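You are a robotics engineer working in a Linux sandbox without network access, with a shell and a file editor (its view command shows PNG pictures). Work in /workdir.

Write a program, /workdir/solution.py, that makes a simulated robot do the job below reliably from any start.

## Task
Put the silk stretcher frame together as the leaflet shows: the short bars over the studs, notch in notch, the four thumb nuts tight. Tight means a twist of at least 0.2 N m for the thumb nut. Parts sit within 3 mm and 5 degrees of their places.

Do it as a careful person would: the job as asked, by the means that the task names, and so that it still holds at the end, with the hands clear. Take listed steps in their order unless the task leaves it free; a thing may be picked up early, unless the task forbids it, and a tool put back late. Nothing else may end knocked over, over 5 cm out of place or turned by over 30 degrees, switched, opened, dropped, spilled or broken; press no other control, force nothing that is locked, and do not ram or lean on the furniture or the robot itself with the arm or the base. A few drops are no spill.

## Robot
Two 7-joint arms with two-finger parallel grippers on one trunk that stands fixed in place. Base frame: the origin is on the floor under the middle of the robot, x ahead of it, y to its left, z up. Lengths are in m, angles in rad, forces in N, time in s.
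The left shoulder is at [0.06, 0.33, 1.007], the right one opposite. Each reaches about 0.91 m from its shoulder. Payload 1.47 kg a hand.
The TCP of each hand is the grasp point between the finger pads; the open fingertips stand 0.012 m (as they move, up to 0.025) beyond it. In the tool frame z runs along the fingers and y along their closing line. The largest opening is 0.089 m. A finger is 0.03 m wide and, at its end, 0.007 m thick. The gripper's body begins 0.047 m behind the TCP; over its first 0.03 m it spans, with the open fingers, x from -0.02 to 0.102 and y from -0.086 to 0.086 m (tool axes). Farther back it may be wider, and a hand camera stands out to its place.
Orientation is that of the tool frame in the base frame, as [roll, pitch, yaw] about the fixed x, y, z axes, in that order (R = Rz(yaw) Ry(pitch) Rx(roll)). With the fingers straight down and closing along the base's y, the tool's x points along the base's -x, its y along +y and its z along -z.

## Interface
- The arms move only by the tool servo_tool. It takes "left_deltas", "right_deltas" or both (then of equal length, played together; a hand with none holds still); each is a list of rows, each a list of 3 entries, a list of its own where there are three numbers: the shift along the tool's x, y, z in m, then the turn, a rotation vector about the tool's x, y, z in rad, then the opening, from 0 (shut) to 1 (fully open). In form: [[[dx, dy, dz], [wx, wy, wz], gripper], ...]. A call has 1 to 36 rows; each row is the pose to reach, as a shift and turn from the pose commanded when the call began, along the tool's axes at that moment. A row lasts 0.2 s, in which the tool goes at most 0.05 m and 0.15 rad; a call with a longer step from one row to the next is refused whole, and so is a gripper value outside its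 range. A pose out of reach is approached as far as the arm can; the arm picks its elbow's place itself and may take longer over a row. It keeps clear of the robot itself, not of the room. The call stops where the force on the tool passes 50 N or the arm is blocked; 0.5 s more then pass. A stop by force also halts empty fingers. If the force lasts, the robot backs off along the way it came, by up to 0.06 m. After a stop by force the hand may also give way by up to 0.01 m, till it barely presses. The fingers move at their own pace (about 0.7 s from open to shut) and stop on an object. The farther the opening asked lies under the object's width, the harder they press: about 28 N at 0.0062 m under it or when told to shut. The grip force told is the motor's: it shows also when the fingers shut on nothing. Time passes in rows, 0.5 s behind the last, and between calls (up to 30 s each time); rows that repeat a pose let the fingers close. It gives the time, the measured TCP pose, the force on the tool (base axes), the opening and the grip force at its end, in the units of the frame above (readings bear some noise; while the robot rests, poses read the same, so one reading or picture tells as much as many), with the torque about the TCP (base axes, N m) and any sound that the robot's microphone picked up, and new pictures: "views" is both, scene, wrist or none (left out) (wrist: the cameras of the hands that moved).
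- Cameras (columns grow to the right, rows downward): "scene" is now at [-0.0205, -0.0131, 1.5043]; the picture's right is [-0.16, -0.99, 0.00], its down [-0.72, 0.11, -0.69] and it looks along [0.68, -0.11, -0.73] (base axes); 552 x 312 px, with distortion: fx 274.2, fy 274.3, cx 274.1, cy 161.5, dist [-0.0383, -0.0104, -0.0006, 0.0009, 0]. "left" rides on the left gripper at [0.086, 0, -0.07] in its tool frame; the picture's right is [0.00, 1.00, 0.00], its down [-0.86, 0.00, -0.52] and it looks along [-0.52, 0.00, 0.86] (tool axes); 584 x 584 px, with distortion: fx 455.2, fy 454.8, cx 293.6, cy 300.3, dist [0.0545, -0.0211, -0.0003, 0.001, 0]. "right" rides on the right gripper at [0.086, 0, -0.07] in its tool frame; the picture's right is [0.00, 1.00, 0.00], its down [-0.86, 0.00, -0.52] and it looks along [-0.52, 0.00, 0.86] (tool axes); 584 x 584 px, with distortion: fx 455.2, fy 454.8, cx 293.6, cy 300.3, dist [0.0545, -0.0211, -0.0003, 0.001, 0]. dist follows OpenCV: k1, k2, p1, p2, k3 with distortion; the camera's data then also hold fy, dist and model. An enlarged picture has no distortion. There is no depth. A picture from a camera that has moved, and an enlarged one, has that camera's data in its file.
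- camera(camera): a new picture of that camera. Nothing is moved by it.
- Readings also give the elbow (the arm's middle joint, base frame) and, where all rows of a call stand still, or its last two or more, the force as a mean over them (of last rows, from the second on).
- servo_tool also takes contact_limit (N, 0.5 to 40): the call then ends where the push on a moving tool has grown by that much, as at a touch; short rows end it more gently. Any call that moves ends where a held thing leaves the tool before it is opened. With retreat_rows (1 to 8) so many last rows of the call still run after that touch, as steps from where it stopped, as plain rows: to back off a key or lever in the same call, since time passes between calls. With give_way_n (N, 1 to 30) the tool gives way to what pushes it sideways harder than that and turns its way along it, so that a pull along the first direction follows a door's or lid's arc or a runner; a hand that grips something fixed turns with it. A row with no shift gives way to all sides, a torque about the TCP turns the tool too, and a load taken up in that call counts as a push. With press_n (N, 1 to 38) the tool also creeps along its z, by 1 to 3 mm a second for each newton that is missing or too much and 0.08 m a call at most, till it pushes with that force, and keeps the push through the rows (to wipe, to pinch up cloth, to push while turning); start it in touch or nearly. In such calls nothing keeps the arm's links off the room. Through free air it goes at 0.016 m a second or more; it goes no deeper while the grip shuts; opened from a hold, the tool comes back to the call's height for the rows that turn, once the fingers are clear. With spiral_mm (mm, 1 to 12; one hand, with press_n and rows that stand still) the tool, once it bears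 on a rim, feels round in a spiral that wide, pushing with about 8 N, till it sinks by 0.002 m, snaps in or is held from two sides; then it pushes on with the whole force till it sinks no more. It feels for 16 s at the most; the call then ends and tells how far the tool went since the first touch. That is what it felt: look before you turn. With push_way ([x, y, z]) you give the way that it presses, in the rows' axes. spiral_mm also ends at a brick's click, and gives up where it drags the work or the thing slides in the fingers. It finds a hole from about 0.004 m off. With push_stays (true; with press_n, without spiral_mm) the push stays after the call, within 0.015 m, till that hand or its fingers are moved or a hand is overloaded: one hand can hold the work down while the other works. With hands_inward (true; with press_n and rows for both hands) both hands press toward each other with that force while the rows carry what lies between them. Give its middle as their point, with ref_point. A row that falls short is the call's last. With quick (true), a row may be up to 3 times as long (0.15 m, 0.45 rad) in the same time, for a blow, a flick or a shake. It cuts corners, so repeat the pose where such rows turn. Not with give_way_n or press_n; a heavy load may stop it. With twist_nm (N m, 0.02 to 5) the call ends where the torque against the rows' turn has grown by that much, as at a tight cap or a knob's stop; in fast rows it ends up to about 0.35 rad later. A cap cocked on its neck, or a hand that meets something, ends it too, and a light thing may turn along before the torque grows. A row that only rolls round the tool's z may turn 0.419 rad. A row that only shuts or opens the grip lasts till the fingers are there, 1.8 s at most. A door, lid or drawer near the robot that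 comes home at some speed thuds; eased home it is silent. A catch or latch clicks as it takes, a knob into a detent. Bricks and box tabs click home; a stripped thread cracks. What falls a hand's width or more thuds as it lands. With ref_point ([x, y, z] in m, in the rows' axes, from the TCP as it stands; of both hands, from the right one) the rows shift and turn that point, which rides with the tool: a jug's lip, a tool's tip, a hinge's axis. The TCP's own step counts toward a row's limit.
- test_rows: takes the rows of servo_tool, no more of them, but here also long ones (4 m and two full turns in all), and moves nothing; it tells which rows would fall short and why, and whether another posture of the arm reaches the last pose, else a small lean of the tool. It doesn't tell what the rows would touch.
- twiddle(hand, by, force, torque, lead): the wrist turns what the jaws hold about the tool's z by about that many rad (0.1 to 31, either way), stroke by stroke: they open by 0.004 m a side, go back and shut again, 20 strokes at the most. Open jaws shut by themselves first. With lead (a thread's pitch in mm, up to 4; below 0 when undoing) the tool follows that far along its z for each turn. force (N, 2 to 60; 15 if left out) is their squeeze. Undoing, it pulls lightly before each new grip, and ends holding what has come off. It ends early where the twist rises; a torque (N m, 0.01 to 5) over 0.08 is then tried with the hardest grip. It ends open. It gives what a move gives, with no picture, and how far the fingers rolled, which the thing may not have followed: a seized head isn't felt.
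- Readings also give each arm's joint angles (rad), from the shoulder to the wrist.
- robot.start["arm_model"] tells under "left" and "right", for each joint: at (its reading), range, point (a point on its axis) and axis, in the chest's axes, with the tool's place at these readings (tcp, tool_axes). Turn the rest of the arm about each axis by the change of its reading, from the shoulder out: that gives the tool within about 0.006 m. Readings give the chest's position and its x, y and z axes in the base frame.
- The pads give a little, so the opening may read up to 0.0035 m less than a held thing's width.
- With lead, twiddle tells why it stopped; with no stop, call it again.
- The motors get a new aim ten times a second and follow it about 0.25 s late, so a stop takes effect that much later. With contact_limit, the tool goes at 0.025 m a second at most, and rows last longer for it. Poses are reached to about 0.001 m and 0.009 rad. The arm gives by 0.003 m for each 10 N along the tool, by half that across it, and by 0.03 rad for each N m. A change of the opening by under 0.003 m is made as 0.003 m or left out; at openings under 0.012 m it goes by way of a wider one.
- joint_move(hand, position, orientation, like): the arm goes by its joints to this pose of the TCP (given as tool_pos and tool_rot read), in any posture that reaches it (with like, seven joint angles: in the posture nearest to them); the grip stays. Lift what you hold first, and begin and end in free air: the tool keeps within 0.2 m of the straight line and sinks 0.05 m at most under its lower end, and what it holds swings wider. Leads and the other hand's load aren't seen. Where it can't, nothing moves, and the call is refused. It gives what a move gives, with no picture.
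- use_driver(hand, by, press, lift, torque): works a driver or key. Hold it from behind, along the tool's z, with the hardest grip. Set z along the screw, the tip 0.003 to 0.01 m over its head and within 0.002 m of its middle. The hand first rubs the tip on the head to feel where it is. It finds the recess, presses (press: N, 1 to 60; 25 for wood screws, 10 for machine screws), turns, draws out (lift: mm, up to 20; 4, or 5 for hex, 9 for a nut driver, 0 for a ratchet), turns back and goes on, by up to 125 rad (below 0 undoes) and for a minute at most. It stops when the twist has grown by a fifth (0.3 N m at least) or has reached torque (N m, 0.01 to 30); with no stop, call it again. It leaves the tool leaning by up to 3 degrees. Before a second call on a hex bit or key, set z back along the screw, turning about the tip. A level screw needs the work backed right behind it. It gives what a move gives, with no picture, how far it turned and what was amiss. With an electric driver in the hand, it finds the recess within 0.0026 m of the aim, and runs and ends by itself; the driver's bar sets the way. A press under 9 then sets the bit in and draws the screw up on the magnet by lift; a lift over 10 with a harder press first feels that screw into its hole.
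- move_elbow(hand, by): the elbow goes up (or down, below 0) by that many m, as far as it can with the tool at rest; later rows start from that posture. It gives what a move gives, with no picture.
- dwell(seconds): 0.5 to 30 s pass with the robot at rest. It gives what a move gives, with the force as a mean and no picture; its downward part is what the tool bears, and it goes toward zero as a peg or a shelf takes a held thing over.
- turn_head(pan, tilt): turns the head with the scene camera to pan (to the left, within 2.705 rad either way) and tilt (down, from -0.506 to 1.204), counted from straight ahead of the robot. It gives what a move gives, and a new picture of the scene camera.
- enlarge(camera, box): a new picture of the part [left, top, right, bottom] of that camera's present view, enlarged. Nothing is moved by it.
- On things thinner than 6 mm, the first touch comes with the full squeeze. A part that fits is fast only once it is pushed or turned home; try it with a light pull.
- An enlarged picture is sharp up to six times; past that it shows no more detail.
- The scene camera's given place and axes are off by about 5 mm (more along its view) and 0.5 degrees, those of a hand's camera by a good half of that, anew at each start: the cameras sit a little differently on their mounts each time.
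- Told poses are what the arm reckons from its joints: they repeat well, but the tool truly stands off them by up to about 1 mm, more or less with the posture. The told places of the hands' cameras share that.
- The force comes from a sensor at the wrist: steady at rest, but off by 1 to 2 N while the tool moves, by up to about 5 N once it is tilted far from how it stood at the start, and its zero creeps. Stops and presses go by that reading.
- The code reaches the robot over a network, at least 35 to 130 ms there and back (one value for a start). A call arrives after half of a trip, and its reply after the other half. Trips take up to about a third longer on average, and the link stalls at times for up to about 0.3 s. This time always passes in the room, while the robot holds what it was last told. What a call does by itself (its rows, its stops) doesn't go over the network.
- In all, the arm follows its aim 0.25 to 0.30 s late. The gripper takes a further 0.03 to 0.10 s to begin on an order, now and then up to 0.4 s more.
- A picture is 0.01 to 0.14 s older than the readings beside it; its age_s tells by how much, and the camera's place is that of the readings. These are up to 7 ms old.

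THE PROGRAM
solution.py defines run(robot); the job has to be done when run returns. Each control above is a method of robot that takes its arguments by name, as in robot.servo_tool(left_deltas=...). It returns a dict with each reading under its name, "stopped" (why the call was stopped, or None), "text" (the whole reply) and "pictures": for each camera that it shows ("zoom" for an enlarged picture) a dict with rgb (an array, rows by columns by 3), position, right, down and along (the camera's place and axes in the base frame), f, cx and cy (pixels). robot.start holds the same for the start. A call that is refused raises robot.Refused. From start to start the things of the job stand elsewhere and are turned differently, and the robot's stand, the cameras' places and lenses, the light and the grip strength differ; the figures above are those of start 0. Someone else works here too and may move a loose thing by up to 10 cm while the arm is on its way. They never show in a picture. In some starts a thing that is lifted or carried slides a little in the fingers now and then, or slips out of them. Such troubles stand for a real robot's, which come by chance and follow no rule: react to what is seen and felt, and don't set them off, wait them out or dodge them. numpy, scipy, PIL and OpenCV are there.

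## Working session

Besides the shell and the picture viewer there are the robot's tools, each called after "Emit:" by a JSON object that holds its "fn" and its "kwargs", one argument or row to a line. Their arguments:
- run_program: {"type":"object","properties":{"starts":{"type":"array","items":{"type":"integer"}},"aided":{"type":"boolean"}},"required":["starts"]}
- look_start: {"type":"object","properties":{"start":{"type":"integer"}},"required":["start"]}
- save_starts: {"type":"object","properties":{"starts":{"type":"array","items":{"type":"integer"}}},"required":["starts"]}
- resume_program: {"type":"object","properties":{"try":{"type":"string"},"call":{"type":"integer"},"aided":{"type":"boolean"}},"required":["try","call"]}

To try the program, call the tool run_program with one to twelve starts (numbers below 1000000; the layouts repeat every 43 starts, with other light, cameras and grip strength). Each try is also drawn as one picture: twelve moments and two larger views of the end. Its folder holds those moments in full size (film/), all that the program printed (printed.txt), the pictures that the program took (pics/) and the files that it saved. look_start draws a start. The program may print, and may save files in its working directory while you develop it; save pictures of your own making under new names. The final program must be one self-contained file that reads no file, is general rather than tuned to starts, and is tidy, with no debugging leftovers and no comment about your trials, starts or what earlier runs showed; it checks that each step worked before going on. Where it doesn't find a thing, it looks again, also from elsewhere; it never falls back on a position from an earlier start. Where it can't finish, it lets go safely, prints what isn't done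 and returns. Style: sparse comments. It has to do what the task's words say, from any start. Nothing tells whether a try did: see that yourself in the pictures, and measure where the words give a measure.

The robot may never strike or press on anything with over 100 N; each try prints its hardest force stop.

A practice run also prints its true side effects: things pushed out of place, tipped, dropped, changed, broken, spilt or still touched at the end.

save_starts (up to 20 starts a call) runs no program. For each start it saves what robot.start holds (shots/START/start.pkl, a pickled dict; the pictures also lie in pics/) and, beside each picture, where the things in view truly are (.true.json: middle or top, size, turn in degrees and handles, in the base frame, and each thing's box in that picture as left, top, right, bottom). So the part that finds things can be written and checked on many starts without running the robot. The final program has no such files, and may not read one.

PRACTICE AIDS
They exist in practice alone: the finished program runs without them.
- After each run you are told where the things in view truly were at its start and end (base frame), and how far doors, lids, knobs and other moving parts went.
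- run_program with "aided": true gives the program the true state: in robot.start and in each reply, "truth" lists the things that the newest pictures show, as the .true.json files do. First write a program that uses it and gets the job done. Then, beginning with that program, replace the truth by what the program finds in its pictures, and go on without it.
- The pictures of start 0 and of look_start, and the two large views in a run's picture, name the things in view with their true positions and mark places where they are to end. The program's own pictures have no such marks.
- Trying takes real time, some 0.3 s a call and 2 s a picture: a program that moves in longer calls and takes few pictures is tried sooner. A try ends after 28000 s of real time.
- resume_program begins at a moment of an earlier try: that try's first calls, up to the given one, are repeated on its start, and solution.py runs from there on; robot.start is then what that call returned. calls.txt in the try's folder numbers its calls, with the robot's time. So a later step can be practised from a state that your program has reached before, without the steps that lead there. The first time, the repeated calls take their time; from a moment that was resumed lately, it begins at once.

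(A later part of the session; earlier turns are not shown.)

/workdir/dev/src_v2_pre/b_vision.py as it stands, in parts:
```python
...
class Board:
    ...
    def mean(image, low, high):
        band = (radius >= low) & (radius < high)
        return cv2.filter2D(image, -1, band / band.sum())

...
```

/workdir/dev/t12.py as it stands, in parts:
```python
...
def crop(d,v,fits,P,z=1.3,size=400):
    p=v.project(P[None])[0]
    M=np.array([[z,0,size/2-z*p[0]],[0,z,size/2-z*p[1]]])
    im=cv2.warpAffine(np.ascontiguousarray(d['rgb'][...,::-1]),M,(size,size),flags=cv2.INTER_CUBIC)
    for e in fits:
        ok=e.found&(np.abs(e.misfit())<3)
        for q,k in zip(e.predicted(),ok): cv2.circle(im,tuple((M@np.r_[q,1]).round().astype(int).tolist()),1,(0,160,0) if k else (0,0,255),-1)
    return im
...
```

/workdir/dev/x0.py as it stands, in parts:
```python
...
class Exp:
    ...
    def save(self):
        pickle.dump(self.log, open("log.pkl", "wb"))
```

```bash
cd /workdir && sed -n 740,1110p solution.py
```

```text
class Arm:
    """One arm, with the part that it holds. A pose is (position, yaw, lean)."""

    def __init__(self, robot, name):
        self.robot, self.name = robot, name
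        self.side = 1.0 if name == "left" else -1.0
        self.mount = np.r_[np.zeros(6), BENCH_HEIGHT]
        first_joint = robot.start["arm_model"][name]["point"][0]
        self.shoulder = np.array(robot.start["chest position"]) + first_joint - BENCH_HEIGHT * UP
        self.opening = FULL_OPENING
        self.load = self.load_offset = self.load_yaw = self.load_pitch = self.fit_error = None
        self.biases = []
        self.read(robot.start)
        self.aim = self.told, self.axes

    pos = property(lambda self: self.told - self.mount[6] * UP)

    def read(self, reply):
        def get(key):
            return np.array(reply[f"{self.name}_{key}"], float)

        self.reply = reply
        self.joints, self.torque, self.width = get("joint angles"), get("torque"), float(get("width"))
        self.axes = Rotation.from_euler("xyz", get("tool_rot")).as_matrix()
        # The position readings are brought into line with the camera's told place.
        picture = (reply.get("pictures") or {}).get(self.name)
        if picture:
            self.biases.append(picture["position"] - self.axes @ CAMERA_AT - get("tool_pos"))
        self.told = get("tool_pos") + (self.biases[-1] if picture else np.mean(self.biases, axis=0))
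        self.lean = np.arctan2(self.axes[2, 0], -self.axes[2, 2])
        yaw = np.arctan2(-self.axes[0, 1], self.axes[1, 1])
        self.yaw = self.unwound(self.pos, yaw, self.side * self.joints[6])
        if self.load:
            self.load.put(self.pos + self.axes @ self.load_offset, self.yaw + self.load_yaw, self.lean + self.load_pitch, self.load.roll)

    def bearing(self, pos):
        return np.arctan2(pos[1] - self.shoulder[1], pos[0] - self.shoulder[0])

    def yaw_for(self, pos, wrist):
        return self.bearing(pos) + np.pi + wrist

    def wrist_angle(self, pos, yaw):
        return wrap(yaw - self.yaw_for(pos, 0.0))

    def unwound(self, pos, yaw, wrist=0.0):
        """The same yaw, counted so that going straight to it never crosses the last joint's stop."""
        return self.yaw_for(pos, wrist + wrap(self.wrist_angle(pos, yaw) - wrist))

    def spare_reach(self, pos, yaw=0.0, lean=0.0):
        along = tool_axes(yaw, lean)[:, 2] if lean else -UP
        span = pos - WRIST_BACK * along - self.shoulder
        axial = span @ along
        stretch = np.hypot(np.sqrt(span @ span - axial ** 2) - WRIST_ASIDE, axial)
        return min(ARM_LENGTH - stretch, self.side * pos[1] + 0.26)

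    def reaches(self, point):
        return self.spare_reach(np.array([*point[:2], TRAVEL])) > 0.012

    def look(self):
        pictures = self.robot.camera(camera=self.name)["pictures"]
        self.read({**self.reply, "pictures": pictures})
        picture = pictures[self.name]
        return View(picture, self.mount)

    def row(self, shift=(0.0, 0.0, 0.0), spin=(0.0, 0.0, 0.0)):
        return [np.asarray(shift).tolist(), np.asarray(spin).tolist(), min(self.opening / FULL_OPENING, 1.0)]

    def servo(self, rows, trust=0.0, **options):
        """Plays rows; gives whether they were stopped. Rows count from the commanded pose, so that is tracked."""
        reply = self.robot.servo_tool(**{f"{self.name}_deltas": rows}, views="none", **options)
        self.read(reply)
        pos, axes = self.aim[0] + self.aim[1] @ rows[-1][0], self.aim[1] @ turn(rows[-1][1])
        lag, twist = self.told - pos, Rotation.from_matrix(axes.T @ self.axes).as_rotvec()
        if reply["stopped"] or np.linalg.norm(lag) > 0.005:
            trust = 1.0
        self.aim = pos + trust * lag, axes @ turn(trust * twist)
        if self.load and self.width < 0.012:
            kind, self.load = self.load.kind, None
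            raise Setback(f"the {NAME[kind]} slipped out of the fingers")
        return bool(reply["stopped"])

    def follow(self, poses, step, **options):
        """Goes through the poses along straight lines; gives whether it was stopped."""
        last = np.r_[self.aim[0] - self.mount[6] * UP, self.yaw, self.lean]
        path = []
        for pose in poses:
            gap = np.r_[tuple(pose)] - last
            count = int(np.ceil(max(np.linalg.norm(gap[:3]) / step, np.linalg.norm(gap[3:]) / 0.125, 1e-6)))
            path += [last + gap * k / count for k in range(1, count + 1)]
            last = path[-1]
        path.append(last)
        while path:
            count = 1
            while count < min(len(path), 36) and abs(path[count][3] - self.yaw) < 2.8:
                count += 1
            pos, axes = self.aim
            rows = [self.row((q[:3] + self.mount[6] * UP - pos) @ axes, Rotation.from_matrix(axes.T @ tool_axes(*q[3:])).as_rotvec())
                    for q in path[:count]]
            path = path[count:]
            if self.servo(rows, 0.0 if options or path else 0.3, **options):
                return True
        return False

    def gets_to(self, *poses, step=0.04):
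        if self.follow(poses, step):
            raise Setback(f"the {self.name} arm met something on its way")
        return np.linalg.norm(self.pos - poses[-1][0]) <= 0.008

    def go(self, *poses, step=0.04):
        if not self.gets_to(*poses, step=step):
            raise Setback(f"the {self.name} arm fell short")

    def is_twisted(self):
        """Whether the shoulder joints have wound up against each other. With a load, more of that is put up with."""
        return abs(self.joints[0]) > 2.5 or (abs(self.joints[2]) > 0.9 and not self.load)

    def untwist(self, pos, yaw):
        """Goes by the joints to a pose in free air, with the elbow upright; gives whether there was a way."""
        posture = [-self.side * self.bearing(pos), 0.0, 0.0, 1.6, 0.0, 1.6, self.side * self.wrist_angle(pos, yaw)]
        try:
            self.read(self.robot.joint_move(hand=self.name, position=(pos + self.mount[6] * UP).tolist(), like=posture,
                                            orientation=Rotation.from_matrix(tool_axes(yaw)).as_euler("xyz").tolist()))
        except self.robot.Refused:
            return False
        self.aim = self.told, self.axes
        return True

    def rise_to(self, height):
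        if self.pos[2] < height:
            self.go((np.array([*self.pos[:2], height]), self.yaw, self.lean), step=0.015)

    def lower(self, pose, beyond=0.0, force=4.0, step=0.002):
        """Feels its way down to the pose, or a little beyond; gives how far above the pose it ended."""
        pos, yaw, lean = pose
        self.follow([(pos - beyond * UP, yaw, lean)], step, contact_limit=force)
        return self.pos[2] - pos[2]

    def set_opening(self, opening):
        self.opening = opening
        self.servo([self.row()])

    def hold(self, part):
        """Notes where the part lies in the hand; from now on it rides along."""
        self.load = part.square_to(self.yaw)
        self.load_offset = (part.middle - self.pos) @ self.axes
        self.load_yaw, self.load_pitch = part.yaw - self.yaw, part.pitch - self.lean

    def pose_for(self, target, yaw, height=0.0):
        """The pose near `yaw` that brings the held part to the target, or so much higher."""
        if target.kind != "nut":
            yaw += wrap(target.yaw - self.load_yaw - yaw, np.pi)
        lean = wrap(target.pitch - self.load_pitch)
        pos = target.middle + height * UP - tool_axes(yaw, lean) @ self.load_offset
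        return pos, self.unwound(pos, yaw), lean

    def release(self, gap=0.005):
        self.load = None
        self.set_opening(min(self.width + 2 * gap, FULL_OPENING))


Stance = namedtuple("Stance", "cost yaw space")
Plan = namedtuple("Plan", "cost part target arm shift lean pick place")
NO_PLAN = Plan(np.inf, *[None] * 7)
NO_GAIN, NO_WAY = 10.0, 50.0
GRIP_SHIFTS = {"long": (0, 0.02, -0.02, 0.04, -0.04), "short": (0, 0.025, -0.025), "nut": (0, 0.006, -0.006)}


def shortfall(value, wanted):
    return max(0.0, 1.0 - value / wanted) ** 2


def foot_point(part, yaw, shift):
    """The level of the part's foot, so far from its middle toward `yaw`."""
    if part.kind == "nut":
        return np.array([*part.middle[:2], part.heights()[0]]) + shift * heading(yaw)
    return part.point(shift * np.cos(part.yaw - yaw), 0.0, 0.009) - 0.009 * UP


def grip_point(part, yaw, shift=0.0, lean=0.0):
    """Where the TCP is when the fingertips hold the part's sides just above its foot."""
    spare = 0.003 if part.kind != "nut" else 0.005 if part.tilt < 0.2 else 0.0015
    tips = spare + 0.014 * abs(np.sin(lean))
    return foot_point(part, yaw, shift) + 0.009 * UP - tool_axes(yaw, lean)[:, 2] * (TIP_LENGTH - (0.009 - tips) / np.cos(lean))


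def clearance(points, parts):
    return min((part.distance(points).min() for part in parts), default=1.0)


def obstacles(part, others, level):
    """Those of the others that rise above the level, with a nut standing in for each stud that is not the part's own."""
    studs = [Part("nut", stud + (STUD_TOP - HEIGHT["nut"]) * UP) for bar in others if bar.kind == "long" for stud in bar.joints()
             if apart(stud, part.pos) > 0.006]
    return [other for other in others + studs if other.heights()[1] > level + 0.004]


class Site:
    """Where the frame is built, with its long bars across the robot's front."""

    def __init__(self, x, y):
        self.centre = np.array([x, y, 0.0])
        self.lanes = [Part("long", [x + way * HOLE_AT, y, 0.0], np.pi / 2) for way in (1, -1)]
        self.ends = [Part("short", [x, y + way * STUD_AT, 0.0]) for way in (1, -1)]
        self.studs = np.vstack([lane.joints() for lane in self.lanes])
        self.viewpoint = np.array([x - 0.05, y, 0.2]), np.pi, 0.25

    def distance(self, points):
        over = np.abs(np.asarray(points)[..., :2] - self.centre[:2]) - [HALF_LENGTH["short"], HALF_LENGTH["long"]]
        return np.linalg.norm(np.maximum(over, 0), axis=-1)

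    def has_in_lane(self, bar):
        return any(lane.distance(bar.joints()).max() < -0.004 and apart(lane.pos, bar.pos) < 0.012 for lane in self.lanes)

    def targets(self, kind):
        return {"long": [lane.pos for lane in self.lanes], "short": [end.pos for end in self.ends], "nut": self.studs}[kind]


class Planner:
    """Chooses where to build, and how to take and put each part."""

    def __init__(self, arms, board):
        self.arms, self.board = arms, board

    def choose_site(self, parts):
        xs = self.board.front + np.arange(0.11, 0.161, 0.01)
        sites = [Site(x, y) for x in xs for y in np.arange(-0.3, 0.301, 0.01)]
        site = min(sites, key=lambda site: self.site_cost(site, parts))
        if self.site_cost(site, parts) >= NO_WAY:
            raise Setback("there is no place on the bench that both arms reach")
        return site

    def site_cost(self, site, parts):
        reach = min(arm.spare_reach(stud + 0.1 * UP) for arm in self.arms for stud in site.studs
                    if arm.side * (stud[1] - site.centre[1]) > 0)
        if reach < 0.01 or min(arm.spare_reach(*site.viewpoint) for arm in self.arms) < 0.005:
            return NO_WAY
        margin = self.board.margin(np.vstack([bar.rim() for bar in site.lanes + site.ends]))
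        swing = self.board.room(np.vstack([stud + ring(0.112, 16) + 0.1 * UP for stud in site.studs]))
        if margin < 0.004 or swing < 0.0:
            return NO_WAY
        cost = 3 * shortfall(reach, 0.05) + 2 * shortfall(margin, 0.03) + 3 * shortfall(swing, 0.02)
        cost += sum(part.kind != "long" and clearance(part.rim(), [site]) < FINGER_ROOM for part in parts)
        for kind in COUNT:
            relays = np.reshape([not any(arm.reaches(part.pos) and arm.reaches(target) for arm in self.arms)
                                 for part in parts if part.kind == kind for target in site.targets(kind)], (-1, COUNT[kind]))
            cost += (1.0 if kind == "nut" else 3.0) * relays[linear_sum_assignment(relays)].sum()
        return cost + abs(site.centre[1])

    def stance(self, arm, part, shift, lean, others, yaws=None):
        """The best way to have the fingers round a part that lies so."""
        best = Stance(np.inf, 0.0, 0.0)
        in_the_way = obstacles(part, others, min(foot_point(part, part.yaw, way * shift)[2] for way in (1, -1)))
        if yaws is None:
            any_way = part.kind == "nut" and np.sin(part.tilt) < 0.2
            yaws = np.arange(24) * np.pi / 12 if any_way else (part.yaw, part.yaw + np.pi)
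        for yaw in yaws:
            pos = grip_point(part, yaw, shift, lean)
            reach = arm.spare_reach(np.array([*pos[:2], max(TRAVEL, pos[2] + 0.045)]), yaw, lean)
            wrist = WRIST_RANGE - abs(arm.wrist_angle(pos, yaw))
            if reach < 0.002 or wrist < 0:
                continue
            room = self.board.room(pos + HAND @ tool_axes(yaw, lean).T)
            space = clearance(foot_point(part, yaw, shift) + FINGERS @ rot_z(yaw).T, in_the_way)
            cost = (2 * shortfall(reach, 0.04) + shortfall(wrist, 0.9) + 3 * shortfall(room, 0.02) + 4 * shortfall(space, 0.014)
                    + 0.05 * abs(arm.wrist_angle(pos, yaw)) + NO_WAY * (space < 0.001))
            best = min(best, Stance(cost, yaw, space))
        return best

    def picks(self, part, parts, leans=(0.0,), shifts=None, yaws=None):
        """Plans, still without a target, for all ways to take the part; the best first."""
        plans = []
        for arm, shift, lean in itertools.product(self.arms, shifts or GRIP_SHIFTS[part.kind], leans):
            pick = self.stance(arm, part, shift, lean, without(parts, part), yaws)
            cost = pick.cost + (500 if part.kind == "nut" else 25) * abs(shift) + 5 * abs(lean)
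            cost += 0.3 * (not arm.reaches(part.pos) or arm.side * part.pos[1] < 0)
            plans.append(Plan(cost, part, None, arm, shift, lean, pick, None))
        return sorted((plan for plan in plans if np.isfinite(plan.cost)), key=lambda plan: plan.cost)

    def ease(self, part, parts):
        return min((plan.cost for plan in self.picks(part, parts)), default=NO_WAY / 2)

    def complete(self, picks, target, parts):
        """The best of the picks for bringing the part to this target."""
        best = NO_PLAN
        for plan in picks:
            if plan.cost < best.cost:
                place = self.stance(plan.arm, target, plan.shift, plan.lean, without(parts, plan.part))
                if plan.cost + place.cost < best.cost:
                    best = plan._replace(cost=plan.cost + place.cost, target=target, place=place)
        return best

    def delivery(self, movers, targets, parts):
        """The best direct move of one of the movers to one of the targets, if there is a fair one."""
        plans = []
        for part in movers:
            picks = self.picks(part, parts)
            rivals = [other for other in without(parts, part) if other.kind == part.kind]
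            plans += [self.complete(picks, target, parts) for target in targets if clearance(target.rim(), rivals) > 0.008]
        return min((plan for plan in plans if plan.cost < 16), key=lambda plan: plan.cost + self.flexibility(plan), default=None)

    def flexibility(self, plan):
        """What both arms reach is left for later."""
        return sum(all(arm.reaches(thing.pos) for arm in self.arms) for thing in (plan.part, plan.target))

    def spots(self, part, parts, reserved, gap=0.028):
        """Places for the part with this gap to the others and to the reserved ground, the nearest first."""
        others = without(parts, part) + reserved
        xs, ys = self.board.front + np.arange(0.035, 0.25, 0.015), np.arange(-0.54, 0.5, 0.015)
        for x, y in sorted(itertools.product(xs, ys), key=lambda point: apart(point, part.pos)):
            for yaw in (0.0,) if part.kind == "nut" else (np.pi / 2, 0.0):
                spot = Part(part.kind, [x, y, 0.0], yaw)
                rim = spot.rim()
                if clearance(rim, others) > gap and self.board.margin(rim) > gap - 0.008:
                    yield spot

    def spot_cost(self, part, spot):
        return 2 * apart(spot.pos, part.pos) + 3 * shortfall(self.board.margin(spot.rim()), 0.07)

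    def detour(self, part, goals, parts, spots):
        """The best move of the part to one of the spots from which some arm can bring it to one of the goals."""
        picks = self.picks(part, parts, (0.0, 0.25, 0.45))
        carriers = [arm for arm in self.arms if any(arm.reaches(goal) for goal in goals)]
        plans, fallback = [], []
        for spot in spots:
            if not any(plan.arm.reaches(spot.pos) for plan in picks):
                continue
            found = plans if any(arm.reaches(spot.pos) for arm in carriers) and apart(spot.pos, part.pos) > 0.01 else fallback
            if len(found) < 25:
                plan = self.complete(picks, spot, parts)
                onward = 0.5 * (not all(arm.reaches(spot.pos) for arm in carriers)) + NO_GAIN * (found is fallback)
                found.append(plan._replace(cost=plan.cost + onward + self.spot_cost(part, spot)))
            if len(plans) >= 25 and min(plan.cost for plan in plans) < picks[0].cost + 6:
                break
        return min(plans + fallback, key=lambda plan: plan.cost, default=NO_PLAN)

    def tipping(self, nut, parts, spots):
        """The best move that tips a nut toward upright, by a quarter turn at most, and lays it on one of the spots."""
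        others = without(parts, nut)
        needed = nut.tilt - (np.pi / 2 if nut.tilt > 1.9 else 0.0)
        start = np.clip(GREATEST_LEAN - needed, -0.2 if nut.tilt > 1.9 else -0.35, 0.0)
        forward = None if np.sin(nut.tilt) < 0.2 else [nut.yaw]
        options = [(plan, min(start + needed, GREATEST_LEAN)) for plan in self.picks(nut, parts, (start,), (-0.004,), forward)]
        options += [(plan._replace(cost=plan.cost + 30), 0.0) for plan in self.picks(nut, parts)[:2]]
        best = NO_PLAN
        for spot, (plan, lean), yaw in itertools.product(spots, options, (np.pi / 2, -np.pi / 2)):
            cost = plan.cost + self.spot_cost(nut, spot) + 10 * shortfall(self.board.margin(spot.rim()), 0.1)
            hand = Part("short", spot.pos + 0.12 * heading(yaw), yaw)
            if cost < best.cost and (lean < 0.6 or clearance(hand.rim(), others) > 0.055):
                pitch = nut.copy().square_to(plan.pick.yaw).pitch + lean - plan.lean
                target = Part("nut", spot.pos, yaw, pitch).rest_at(spot.pos)
                place = self.stance(plan.arm, target, plan.shift, lean, others, [yaw])
                if cost + place.cost < best.cost:
                    best = plan._replace(cost=cost + place.cost, target=target, place=place)
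        return best

    def way_out(self, part, parts):
        """The direction in which a part slides best into the open."""
        others = obstacles(part, without(parts, part), part.heights()[0])

        def gain(way):
            rims = [part.rim() + step * way[:2] for step in (0.005, 0.015, 0.03)]
            return sum(min(clearance(rim, others), self.board.margin(rim)) for rim in rims)

        return max(ring(1, 24), key=gain)


def rolls(start, end, opening):
    """Rows that set the grip and then roll the hand about its own axis, following the thread."""
    angles = np.linspace(start, end, int(np.ceil(abs(end - start) / 0.4)) + 1)
    return [[[0.0, 0.0, angle * THREAD_LEAD], [0.0, 0.0, angle], opening / FULL_OPENING] for angle in angles.tolist()]
```

```bash
cd /workdir && ls runs | sed 's/.*start//' | sort -n | uniq | tr '\n' ' '; echo; ls shots 2>/dev/null | sort -n | tr '\n' ' '; echo; md5sum solution.py; cp solution.py dev/final_a.py
```

```text
0 1 2 3 4 5 6 7 8 9 10 11 12 13 14 15 16 17 18 19 20 21 22 23 24 25 26 27 28 29 30 31 32 33 34 35 36 37 38 39 40 41 42 43 44 45 46 47 48 49 50 51 52 53 54 55 56 57 58 59 60 61 62 63 64 65 66 67 68 69 72 73 75 79 81 124 
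0 1 2 3 4 5 6 7 8 9 10 11 12 13 14 15 16 17 18 19 20 21 22 23 24 25 26 27 28 29 30 31 32 33 34 35 36 37 38 39 40 41 42 
945f01ea3d6f3018cee5f1e9a8c93505  solution.py
```

Emit:
{"fn": "run_program", "kwargs": {
  "starts": [1000,1003,1007,1010,1014,1017,1021,1024,1028,1031,1035,1038]
}}

```text
start 1000: the program ran to its end; ended at 777 s after 335 calls; force stops 0; side effects: none; picture: runs/038_start1000/film.png
truly, at the start (base frame, m): long frame bar middle [0.624, -0.19, 0.914], turned -97.0 degrees; long frame bar middle [0.544, -0.196, 0.914], turned -90.0 degrees; short frame bar middle [0.616, 0.142, 0.909], turned -114.0 degrees; short frame bar middle [0.456, -0.334, 0.909], turned -81.0 degrees; thumb nut middle [0.468, 0.048, 0.907], turned 47.0 degrees; thumb nut middle [0.455, -0.147, 0.907], turned 85.0 degrees; thumb nut middle [0.532, 0.021, 0.907], turned 8.0 degrees; thumb nut middle [0.546, -0.417, 0.907], turned -142.0 degrees
truly, at the end (base frame, m): long frame bar middle [0.442, -0.168, 0.914], turned -90.0 degrees; long frame bar middle [0.572, -0.17, 0.914], turned -90.0 degrees; short frame bar middle [0.508, -0.054, 0.909], turned 179.0 degrees; short frame bar middle [0.507, -0.284, 0.909], turned 0.0 degrees; thumb nut middle [0.573, -0.055, 0.925], turned 115.0 degrees; thumb nut middle [0.442, -0.283, 0.925], turned -27.0 degrees; thumb nut middle [0.443, -0.053, 0.925], turned 71.0 degrees; thumb nut middle [0.572, -0.285, 0.925], turned -41.0 degrees
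The frame is together and its four thumb nuts are tight.

start 1003: the program ran to its end; ended at 939 s after 415 calls; force stops 0; side effects: none; picture: runs/038_start1003/film.png
truly, at the start (base frame, m): long frame bar middle [0.573, -0.195, 0.914], turned -95.0 degrees; long frame bar middle [0.505, -0.303, 0.914], turned -89.0 degrees; short frame bar middle [0.415, -0.085, 0.909], turned 63.0 degrees; short frame bar middle [0.515, -0.502, 0.909], turned -12.0 degrees; thumb nut middle [0.506, 0.06, 0.907], turned 98.0 degrees; thumb nut middle [0.371, -0.497, 0.907], turned -26.0 degrees; thumb nut middle [0.587, 0.148, 0.907], turned 91.0 degrees; thumb nut middle [0.409, -0.395, 0.907], turned -177.0 degrees
truly, at the end (base frame, m): long frame bar middle [0.406, -0.13, 0.914], turned -90.0 degrees; long frame bar middle [0.536, -0.132, 0.914], turned -91.0 degrees; short frame bar middle [0.472, -0.016, 0.909], turned 179.0 degrees; short frame bar middle [0.469, -0.246, 0.909], turned -1.0 degrees; thumb nut middle [0.537, -0.017, 0.925], turned 168.0 degrees; thumb nut middle [0.534, -0.247, 0.925], turned 94.0 degrees; thumb nut middle [0.407, -0.015, 0.925], turned -80.0 degrees; thumb nut middle [0.405, -0.245, 0.925], turned -66.0 degrees
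Setback: the fingers did not close on the short bar.
Setback: the short bar slipped out of the fingers.
Setback: the thumb nut slipped out of the fingers.
The frame is together and its four thumb nuts are tight.

start 1007: the program ran to its end; ended at 842 s after 400 calls; force stops 0; side effects: none; picture: runs/038_start1007/film.png
truly, at the start (base frame, m): long frame bar middle [0.651, -0.037, 0.914], turned -93.0 degrees; long frame bar middle [0.574, -0.054, 0.914], turned -93.0 degrees; short frame bar middle [0.518, 0.029, 0.909], turned -87.0 degrees; short frame bar middle [0.57, -0.247, 0.909], turned 0.0 degrees; thumb nut middle [0.545, 0.247, 0.907], turned 104.0 degrees; thumb nut middle [0.485, -0.347, 0.907], turned 133.0 degrees; thumb nut middle [0.552, 0.17, 0.907], turned -126.0 degrees; thumb nut middle [0.668, -0.332, 0.907], turned 174.0 degrees
truly, at the end (base frame, m): long frame bar middle [0.504, -0.017, 0.914], turned -90.0 degrees; long frame bar middle [0.634, -0.019, 0.914], turned -90.0 degrees; short frame bar middle [0.569, 0.097, 0.909], turned -1.0 degrees; short frame bar middle [0.569, -0.133, 0.909], turned 0.0 degrees; thumb nut middle [0.504, -0.132, 0.925], turned 149.0 degrees; thumb nut middle [0.505, 0.098, 0.925], turned -106.0 degrees; thumb nut middle [0.634, 0.096, 0.925], turned -57.0 degrees; thumb nut middle [0.634, -0.134, 0.925], turned -97.0 degrees
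Setback: the thumb nut slipped out of the fingers.
The frame is together and its four thumb nuts are tight.

start 1010: the program ran to its end; ended at 846 s after 411 calls; force stops 0; side effects: none; picture: runs/038_start1010/film.png
truly, at the start (base frame, m): long frame bar middle [0.622, -0.008, 0.914], turned 94.0 degrees; long frame bar middle [0.561, -0.092, 0.914], turned -89.0 degrees; short frame bar middle [0.52, 0.296, 0.909], turned -92.0 degrees; short frame bar middle [0.469, -0.12, 0.909], turned -114.0 degrees; thumb nut middle [0.654, 0.242, 0.907], turned 108.0 degrees; thumb nut middle [0.434, -0.269, 0.907], turned -9.0 degrees; thumb nut middle [0.558, 0.139, 0.907], turned -15.0 degrees; thumb nut middle [0.537, -0.277, 0.907], turned -157.0 degrees
truly, at the end (base frame, m): long frame bar middle [0.586, -0.051, 0.914], turned 90.0 degrees; long frame bar middle [0.455, -0.049, 0.914], turned -90.0 degrees; short frame bar middle [0.52, -0.165, 0.909], turned -1.0 degrees; short frame bar middle [0.521, 0.065, 0.909], turned -1.0 degrees; thumb nut middle [0.455, -0.164, 0.925], turned -77.0 degrees; thumb nut middle [0.585, -0.166, 0.925], turned 69.0 degrees; thumb nut middle [0.586, 0.064, 0.925], turned 50.0 degrees; thumb nut middle [0.456, 0.066, 0.925], turned -36.0 degrees
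The frame is together and its four thumb nuts are tight.

start 1014: the program ran to its end; ended at 832 s after 370 calls; force stops 0; side effects: none; picture: runs/038_start1014/film.png
truly, at the start (base frame, m): long frame bar middle [0.563, -0.152, 0.914], turned -93.0 degrees; long frame bar middle [0.49, -0.101, 0.914], turned -99.0 degrees; short frame bar middle [0.423, 0.196, 0.909], turned -79.0 degrees; short frame bar middle [0.507, -0.34, 0.909], turned 5.0 degrees; thumb nut middle [0.416, -0.005, 0.907], turned 100.0 degrees; thumb nut middle [0.476, -0.421, 0.907], turned -11.0 degrees; thumb nut middle [0.594, 0.194, 0.907], turned -129.0 degrees; thumb nut middle [0.391, -0.173, 0.907], turned -115.0 degrees; frame leaflet middle [0.749, -0.2, 1.02], turned -90.0 degrees
truly, at the end (base frame, m): long frame bar middle [0.384, 0.181, 0.914], turned -91.0 degrees; long frame bar middle [0.514, 0.178, 0.914], turned -91.0 degrees; short frame bar middle [0.451, 0.294, 0.909], turned -1.0 degrees; short frame bar middle [0.448, 0.064, 0.909], turned -1.0 degrees; thumb nut middle [0.386, 0.296, 0.925], turned -131.0 degrees; thumb nut middle [0.513, 0.063, 0.925], turned -53.0 degrees; thumb nut middle [0.516, 0.293, 0.925], turned 93.0 degrees; thumb nut middle [0.383, 0.066, 0.925], turned -15.0 degrees
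Setback: the thumb nut slipped out of the fingers.
The frame is together and its four thumb nuts are tight.

start 1017: the program ran to its end; ended at 810 s after 384 calls; force stops 0; side effects: none; picture: runs/038_start1017/film.png
truly, at the start (base frame, m): long frame bar middle [0.695, -0.183, 0.914], turned -95.0 degrees; long frame bar middle [0.616, -0.179, 0.914], turned -84.0 degrees; short frame bar middle [0.612, 0.154, 0.909], turned 18.0 degrees; short frame bar middle [0.59, -0.401, 0.909], turned 21.0 degrees; thumb nut middle [0.535, -0.158, 0.907], turned -83.0 degrees; thumb nut middle [0.567, -0.496, 0.907], turned -53.0 degrees; thumb nut middle [0.543, -0.067, 0.907], turned -58.0 degrees; thumb nut middle [0.553, -0.217, 0.907], turned -144.0 degrees
truly, at the end (base frame, m): long frame bar middle [0.624, 0.029, 0.914], turned -91.0 degrees; long frame bar middle [0.493, 0.032, 0.914], turned -91.0 degrees; short frame bar middle [0.56, 0.145, 0.909], turned -1.0 degrees; short frame bar middle [0.557, -0.084, 0.909], turned -1.0 degrees; thumb nut middle [0.495, 0.147, 0.925], turned 25.0 degrees; thumb nut middle [0.492, -0.083, 0.925], turned 66.0 degrees; thumb nut middle [0.625, 0.144, 0.925], turned 37.0 degrees; thumb nut middle [0.622, -0.086, 0.925], turned -60.0 degrees
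The frame is together and its four thumb nuts are tight.

start 1021: the program ran to its end; ended at 968 s after 446 calls; force stops 0; side effects: none; picture: runs/038_start1021/film.png
truly, at the start (base frame, m): long frame bar middle [0.514, -0.007, 0.914], turned 93.0 degrees; long frame bar middle [0.449, -0.124, 0.914], turned 94.0 degrees; short frame bar middle [0.412, 0.171, 0.909], turned 96.0 degrees; short frame bar middle [0.386, -0.333, 0.909], turned -89.0 degrees; thumb nut middle [0.337, -0.011, 0.907], turned 128.0 degrees; thumb nut middle [0.446, -0.338, 0.907], turned 56.0 degrees; thumb nut middle [0.536, 0.189, 0.907], turned -148.0 degrees; thumb nut middle [0.329, -0.338, 0.907], turned -137.0 degrees; frame leaflet middle [0.699, -0.2, 1.02], turned -90.0 degrees
truly, at the end (base frame, m): long frame bar middle [0.333, 0.213, 0.914], turned 90.0 degrees; long frame bar middle [0.463, 0.212, 0.914], turned 90.0 degrees; short frame bar middle [0.399, 0.327, 0.909], turned 180.0 degrees; short frame bar middle [0.398, 0.097, 0.909], turned 0.0 degrees; thumb nut middle [0.334, 0.328, 0.925], turned -128.0 degrees; thumb nut middle [0.463, 0.097, 0.925], turned 178.0 degrees; thumb nut middle [0.464, 0.327, 0.925], turned 57.0 degrees; thumb nut middle [0.333, 0.098, 0.925], turned -3.0 degrees
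Setback: the fingers did not close on the short bar.
Setback: the short bar slipped out of the fingers.
Setback: the short bar slipped out of the fingers.
The frame is together and its four thumb nuts are tight.

start 1024: the program ran to its end; ended at 796 s after 384 calls; force stops 0; side effects: none; picture: runs/038_start1024/film.png
truly, at the start (base frame, m): long frame bar middle [0.593, -0.205, 0.914], turned -95.0 degrees; long frame bar middle [0.504, -0.219, 0.914], turned -91.0 degrees; short frame bar middle [0.511, -0.012, 0.909], turned 6.0 degrees; short frame bar middle [0.483, -0.445, 0.909], turned 176.0 degrees; thumb nut middle [0.363, 0.032, 0.907], turned -87.0 degrees; thumb nut middle [0.423, -0.299, 0.907], turned -106.0 degrees; thumb nut middle [0.454, 0.08, 0.907], turned 109.0 degrees; thumb nut middle [0.378, -0.14, 0.907], turned 178.0 degrees
truly, at the end (base frame, m): long frame bar middle [0.406, -0.206, 0.914], turned -91.0 degrees; long frame bar middle [0.536, -0.208, 0.914], turned -91.0 degrees; short frame bar middle [0.472, -0.092, 0.909], turned -1.0 degrees; short frame bar middle [0.47, -0.322, 0.909], turned 179.0 degrees; thumb nut middle [0.537, -0.093, 0.925], turned 0.0 degrees; thumb nut middle [0.535, -0.323, 0.925], turned -36.0 degrees; thumb nut middle [0.404, -0.321, 0.925], turned 146.0 degrees; thumb nut middle [0.408, -0.091, 0.925], turned -110.0 degrees
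The frame is together and its four thumb nuts are tight.

start 1028: the program ran to its end; ended at 864 s after 410 calls; force stops 0; side effects: none; picture: runs/038_start1028/film.png
truly, at the start (base frame, m): long frame bar middle [0.625, -0.169, 0.914], turned -90.0 degrees; long frame bar middle [0.468, -0.117, 0.914], turned 77.0 degrees; short frame bar middle [0.656, 0.166, 0.909], turned 90.0 degrees; short frame bar middle [0.52, -0.4, 0.909], turned 3.0 degrees; thumb nut middle [0.583, 0.033, 0.907], turned 157.0 degrees; thumb nut middle [0.529, -0.313, 0.907], turned -157.0 degrees; thumb nut middle [0.578, 0.089, 0.907], turned -164.0 degrees; thumb nut middle [0.502, -0.468, 0.907], turned -129.0 degrees
truly, at the end (base frame, m): long frame bar middle [0.582, -0.1, 0.914], turned -90.0 degrees; long frame bar middle [0.452, -0.099, 0.914], turned 90.0 degrees; short frame bar middle [0.517, 0.015, 0.909], turned 180.0 degrees; short frame bar middle [0.517, -0.214, 0.909], turned 0.0 degrees; thumb nut middle [0.582, 0.015, 0.925], turned -125.0 degrees; thumb nut middle [0.582, -0.215, 0.925], turned -66.0 degrees; thumb nut middle [0.452, 0.016, 0.925], turned -117.0 degrees; thumb nut middle [0.452, -0.214, 0.925], turned 25.0 degrees
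Setback: the thumb nut slipped out of the fingers.
Setback: the thumb nut slipped out of the fingers.
The frame is together and its four thumb nuts are tight.

start 1031: the program ran to its end; ended at 788 s after 350 calls; force stops 0; side effects: none; picture: runs/038_start1031/film.png
truly, at the start (base frame, m): long frame bar middle [0.655, -0.224, 0.914], turned -85.0 degrees; long frame bar middle [0.6, -0.18, 0.914], turned -90.0 degrees; short frame bar middle [0.609, 0.039, 0.909], turned -169.0 degrees; short frame bar middle [0.529, -0.224, 0.909], turned -84.0 degrees; thumb nut middle [0.495, -0.039, 0.907], turned 131.0 degrees; thumb nut middle [0.505, -0.439, 0.907], turned -154.0 degrees; thumb nut middle [0.522, 0.129, 0.907], turned 155.0 degrees; thumb nut middle [0.472, -0.339, 0.907], turned -168.0 degrees
truly, at the end (base frame, m): long frame bar middle [0.503, -0.059, 0.914], turned -91.0 degrees; long frame bar middle [0.633, -0.062, 0.914], turned -91.0 degrees; short frame bar middle [0.569, 0.054, 0.909], turned 179.0 degrees; short frame bar middle [0.566, -0.175, 0.909], turned 179.0 degrees; thumb nut middle [0.634, 0.053, 0.925], turned -135.0 degrees; thumb nut middle [0.504, 0.056, 0.925], turned -21.0 degrees; thumb nut middle [0.501, -0.174, 0.925], turned -153.0 degrees; thumb nut middle [0.631, -0.177, 0.925], turned -74.0 degrees
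The frame is together and its four thumb nuts are tight.

start 1035: the program ran to its end; ended at 1085 s after 501 calls; force stops 0; side effects: none; picture: runs/038_start1035/film.png
truly, at the start (base frame, m): long frame bar middle [0.658, -0.218, 0.914], turned -85.0 degrees; long frame bar middle [0.587, -0.176, 0.914], turned -89.0 degrees; short frame bar middle [0.517, 0.118, 0.909], turned -75.0 degrees; short frame bar middle [0.641, -0.452, 0.909], turned 22.0 degrees; thumb nut middle [0.493, -0.106, 0.907], turned -16.0 degrees; thumb nut middle [0.496, -0.232, 0.907], turned 80.0 degrees; thumb nut middle [0.667, 0.002, 0.907], turned 70.0 degrees; thumb nut middle [0.485, -0.331, 0.907], turned 133.0 degrees
truly, at the end (base frame, m): long frame bar middle [0.633, -0.001, 0.914], turned -90.0 degrees; long frame bar middle [0.503, 0.0, 0.914], turned -91.0 degrees; short frame bar middle [0.569, 0.114, 0.909], turned -1.0 degrees; short frame bar middle [0.567, -0.116, 0.909], turned 0.0 degrees; thumb nut middle [0.502, -0.115, 0.925], turned 58.0 degrees; thumb nut middle [0.504, 0.115, 0.925], turned -175.0 degrees; thumb nut middle [0.634, 0.114, 0.925], turned 175.0 degrees; thumb nut middle [0.632, -0.116, 0.925], turned -129.0 degrees
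Setback: the fingers did not close on the thumb nut.
Setback: the long bar slipped out of the fingers.
Setback: the thumb nut slipped out of the fingers.
Setback: the thumb nut slipped out of the fingers.
The frame is together and its four thumb nuts are tight.

start 1038: the program ran to its end; ended at 1055 s after 475 calls; force stops 0; side effects: none; picture: runs/038_start1038/film.png
truly, at the start (base frame, m): long frame bar middle [0.544, 0.014, 0.914], turned 87.0 degrees; long frame bar middle [0.466, -0.018, 0.914], turned -92.0 degrees; short frame bar middle [0.396, 0.18, 0.909], turned -92.0 degrees; short frame bar middle [0.467, -0.288, 0.909], turned -14.0 degrees; thumb nut middle [0.389, -0.016, 0.907], turned 67.0 degrees; thumb nut middle [0.379, -0.211, 0.907], turned 178.0 degrees; thumb nut middle [0.516, -0.206, 0.907], turned -5.0 degrees; thumb nut middle [0.354, -0.137, 0.907], turned -21.0 degrees; frame leaflet middle [0.699, -0.1, 1.02], turned -90.0 degrees
truly, at the end (base frame, m): long frame bar middle [0.483, 0.176, 0.914], turned 89.0 degrees; long frame bar middle [0.353, 0.177, 0.914], turned -91.0 degrees; short frame bar middle [0.42, 0.291, 0.909], turned -1.0 degrees; short frame bar middle [0.417, 0.062, 0.909], turned 0.0 degrees; thumb nut middle [0.355, 0.292, 0.925], turned -177.0 degrees; thumb nut middle [0.485, 0.291, 0.925], turned -39.0 degrees; thumb nut middle [0.482, 0.061, 0.925], turned 144.0 degrees; thumb nut middle [0.352, 0.062, 0.925], turned 79.0 degrees
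Setback: the short bar slipped out of the fingers.
Setback: the thumb nut slipped out of the fingers.
Setback: the thumb nut slipped out of the fingers.
Setback: the thumb nut slipped out of the fingers.
The frame is together and its four thumb nuts are tight.
```

View /workdir/runs/038_start1035/film.png

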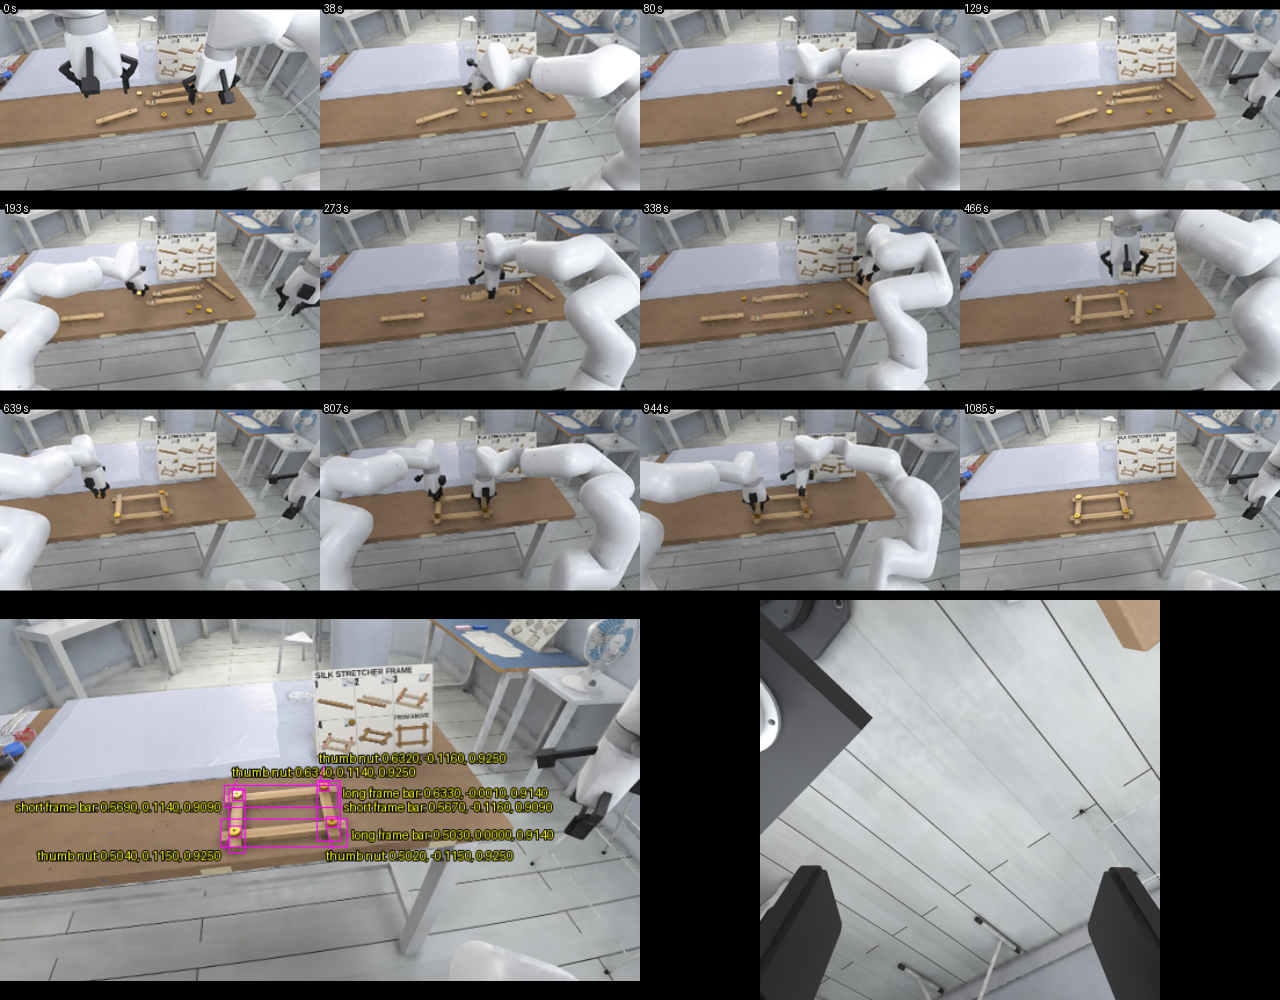

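```bash
cd /workdir && ls runs/038_start1035 runs/038_start1035/film && tail -30 runs/038_start1035/calls.txt | cut -c1-260
```

```text
runs/038_start1035:
calls.txt
film
film.png
pics
printed.txt
solution.py

runs/038_start1035/film:
00_0s.png
01_38s.png
02_80s.png
03_129s.png
04_193s.png
05_273s.png
06_338s.png
07_466s.png
08_639s.png
09_807s.png
10_944s.png
11_1085s.png
472 1040.0 s servo_tool
473 1040.8 s servo_tool
474 1041.6 s servo_tool
475 1042.4 s servo_tool
476 1043.2 s servo_tool
477 1044.0 s servo_tool
478 1044.9 s servo_tool
479 1045.7 s servo_tool
480 1046.5 s servo_tool
481 1047.3 s servo_tool
482 1048.2 s servo_tool
483 1049.0 s servo_tool
484 1049.9 s servo_tool
485 1050.9 s servo_tool
486 1052.7 s servo_tool
487 1054.1 s servo_tool
488 1054.2 s camera
489 1055.3 s servo_tool
490 1056.9 s servo_tool
491 1060.3 s servo_tool
492 1066.3 s servo_tool
493 1066.4 s camera
494 1068.6 s servo_tool
495 1068.7 s camera
496 1073.6 s servo_tool
497 1077.8 s servo_tool
498 1077.9 s camera
499 1080.2 s servo_tool
500 1080.2 s camera
501 1085.4 s servo_tool
```

```bash
cd /workdir && cat > dev/t21.py <<'EOF'
import numpy as np
ends = {
1000: ([(442,-168),(572,-170)], [(508,-54),(507,-284)], [(573,-55),(442,-283),(443,-53),(572,-285)]),
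1003: ([(406,-130),(536,-132)], [(472,-16),(469,-246)], [(537,-17),(534,-247),(407,-15),(405,-245)]),
1007: ([(504,-17),(634,-19)], [(569,97),(569,-133)], [(504,-132),(505,98),(634,96),(634,-134)]),
1010: ([(586,-51),(455,-49)], [(520,-165),(521,65)], [(455,-164),(585,-166),(586,64),(456,66)]),
1014: ([(384,181),(514,178)], [(451,294),(448,64)], [(386,296),(513,63),(516,293),(383,66)]),
1017: ([(624,29),(493,32)], [(560,145),(557,-84)], [(495,147),(492,-83),(625,144),(622,-86)]),
1021: ([(333,213),(463,212)], [(399,327),(398,97)], [(334,328),(463,97),(464,327),(333,98)]),
1024: ([(406,-206),(536,-208)], [(472,-92),(470,-322)], [(537,-93),(535,-323),(404,-321),(408,-91)]),
1028: ([(582,-100),(452,-99)], [(517,15),(517,-214)], [(582,15),(582,-215),(452,16),(452,-214)]),
1031: ([(503,-59),(633,-62)], [(569,54),(566,-175)], [(634,53),(504,56),(501,-174),(631,-177)]),
1035: ([(633,-1),(503,0)], [(569,114),(567,-116)], [(502,-115),(504,115),(634,114),(632,-116)]),
1038: ([(483,176),(353,177)], [(420,291),(417,62)], [(355,292),(485,291),(482,61),(352,62)]),
}
ideal = np.array([(-65,0),(65,0),(0,115),(0,-115),(65,115),(65,-115),(-65,115),(-65,-115)], float)
for s, (l, sh, n) in ends.items():
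    l, sh, n = (np.array(a, float) for a in (l, sh, n))
    worst = 0
    for bar in l:
        mine = n[np.argsort(abs(n[:, 0] - bar[0]))[:2]]
        mine = mine[np.argsort(mine[:, 1])]
        v = (mine[1] - mine[0]) / np.linalg.norm(mine[1] - mine[0])
        R = np.array([[v[1], -v[0]], v])
        local = (np.vstack([l, sh, n]) - bar) @ R.T
        local[:, 0] -= 65 * np.sign(local[:, 0].mean())
        worst = max(worst, np.linalg.norm(local[:, None] - ideal, axis=-1).min(1).max())
    print(s, f"worst offset from an ideal frame on either long bar: {worst:.1f} mm")
EOF
python dev/t21.py
python - <<'EOF'
from PIL import Image
import glob
ims = [Image.open(f).crop((0, 620, 640, 980)) for f in sorted(glob.glob('/workdir/runs/038_*/film.png'))]
m = Image.new('RGB', (640*3, 360*4))
for i, im in enumerate(ims): m.paste(im, (640*(i%3), 360*(i//3)))
m.save('/workdir/dev/ends038.png')
EOF
```

```text
1000 worst offset from an ideal frame on either long bar: 1.5 mm
1003 worst offset from an ideal frame on either long bar: 1.3 mm
1007 worst offset from an ideal frame on either long bar: 2.2 mm
1010 worst offset from an ideal frame on either long bar: 1.7 mm
1014 worst offset from an ideal frame on either long bar: 1.4 mm
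1017 worst offset from an ideal frame on either long bar: 1.7 mm
1021 worst offset from an ideal frame on either long bar: 0.9 mm
1024 worst offset from an ideal frame on either long bar: 1.3 mm
1028 worst offset from an ideal frame on either long bar: 1.0 mm
1031 worst offset from an ideal frame on either long bar: 1.4 mm
1035 worst offset from an ideal frame on either long bar: 0.6 mm
1038 worst offset from an ideal frame on either long bar: 1.0 mm
```

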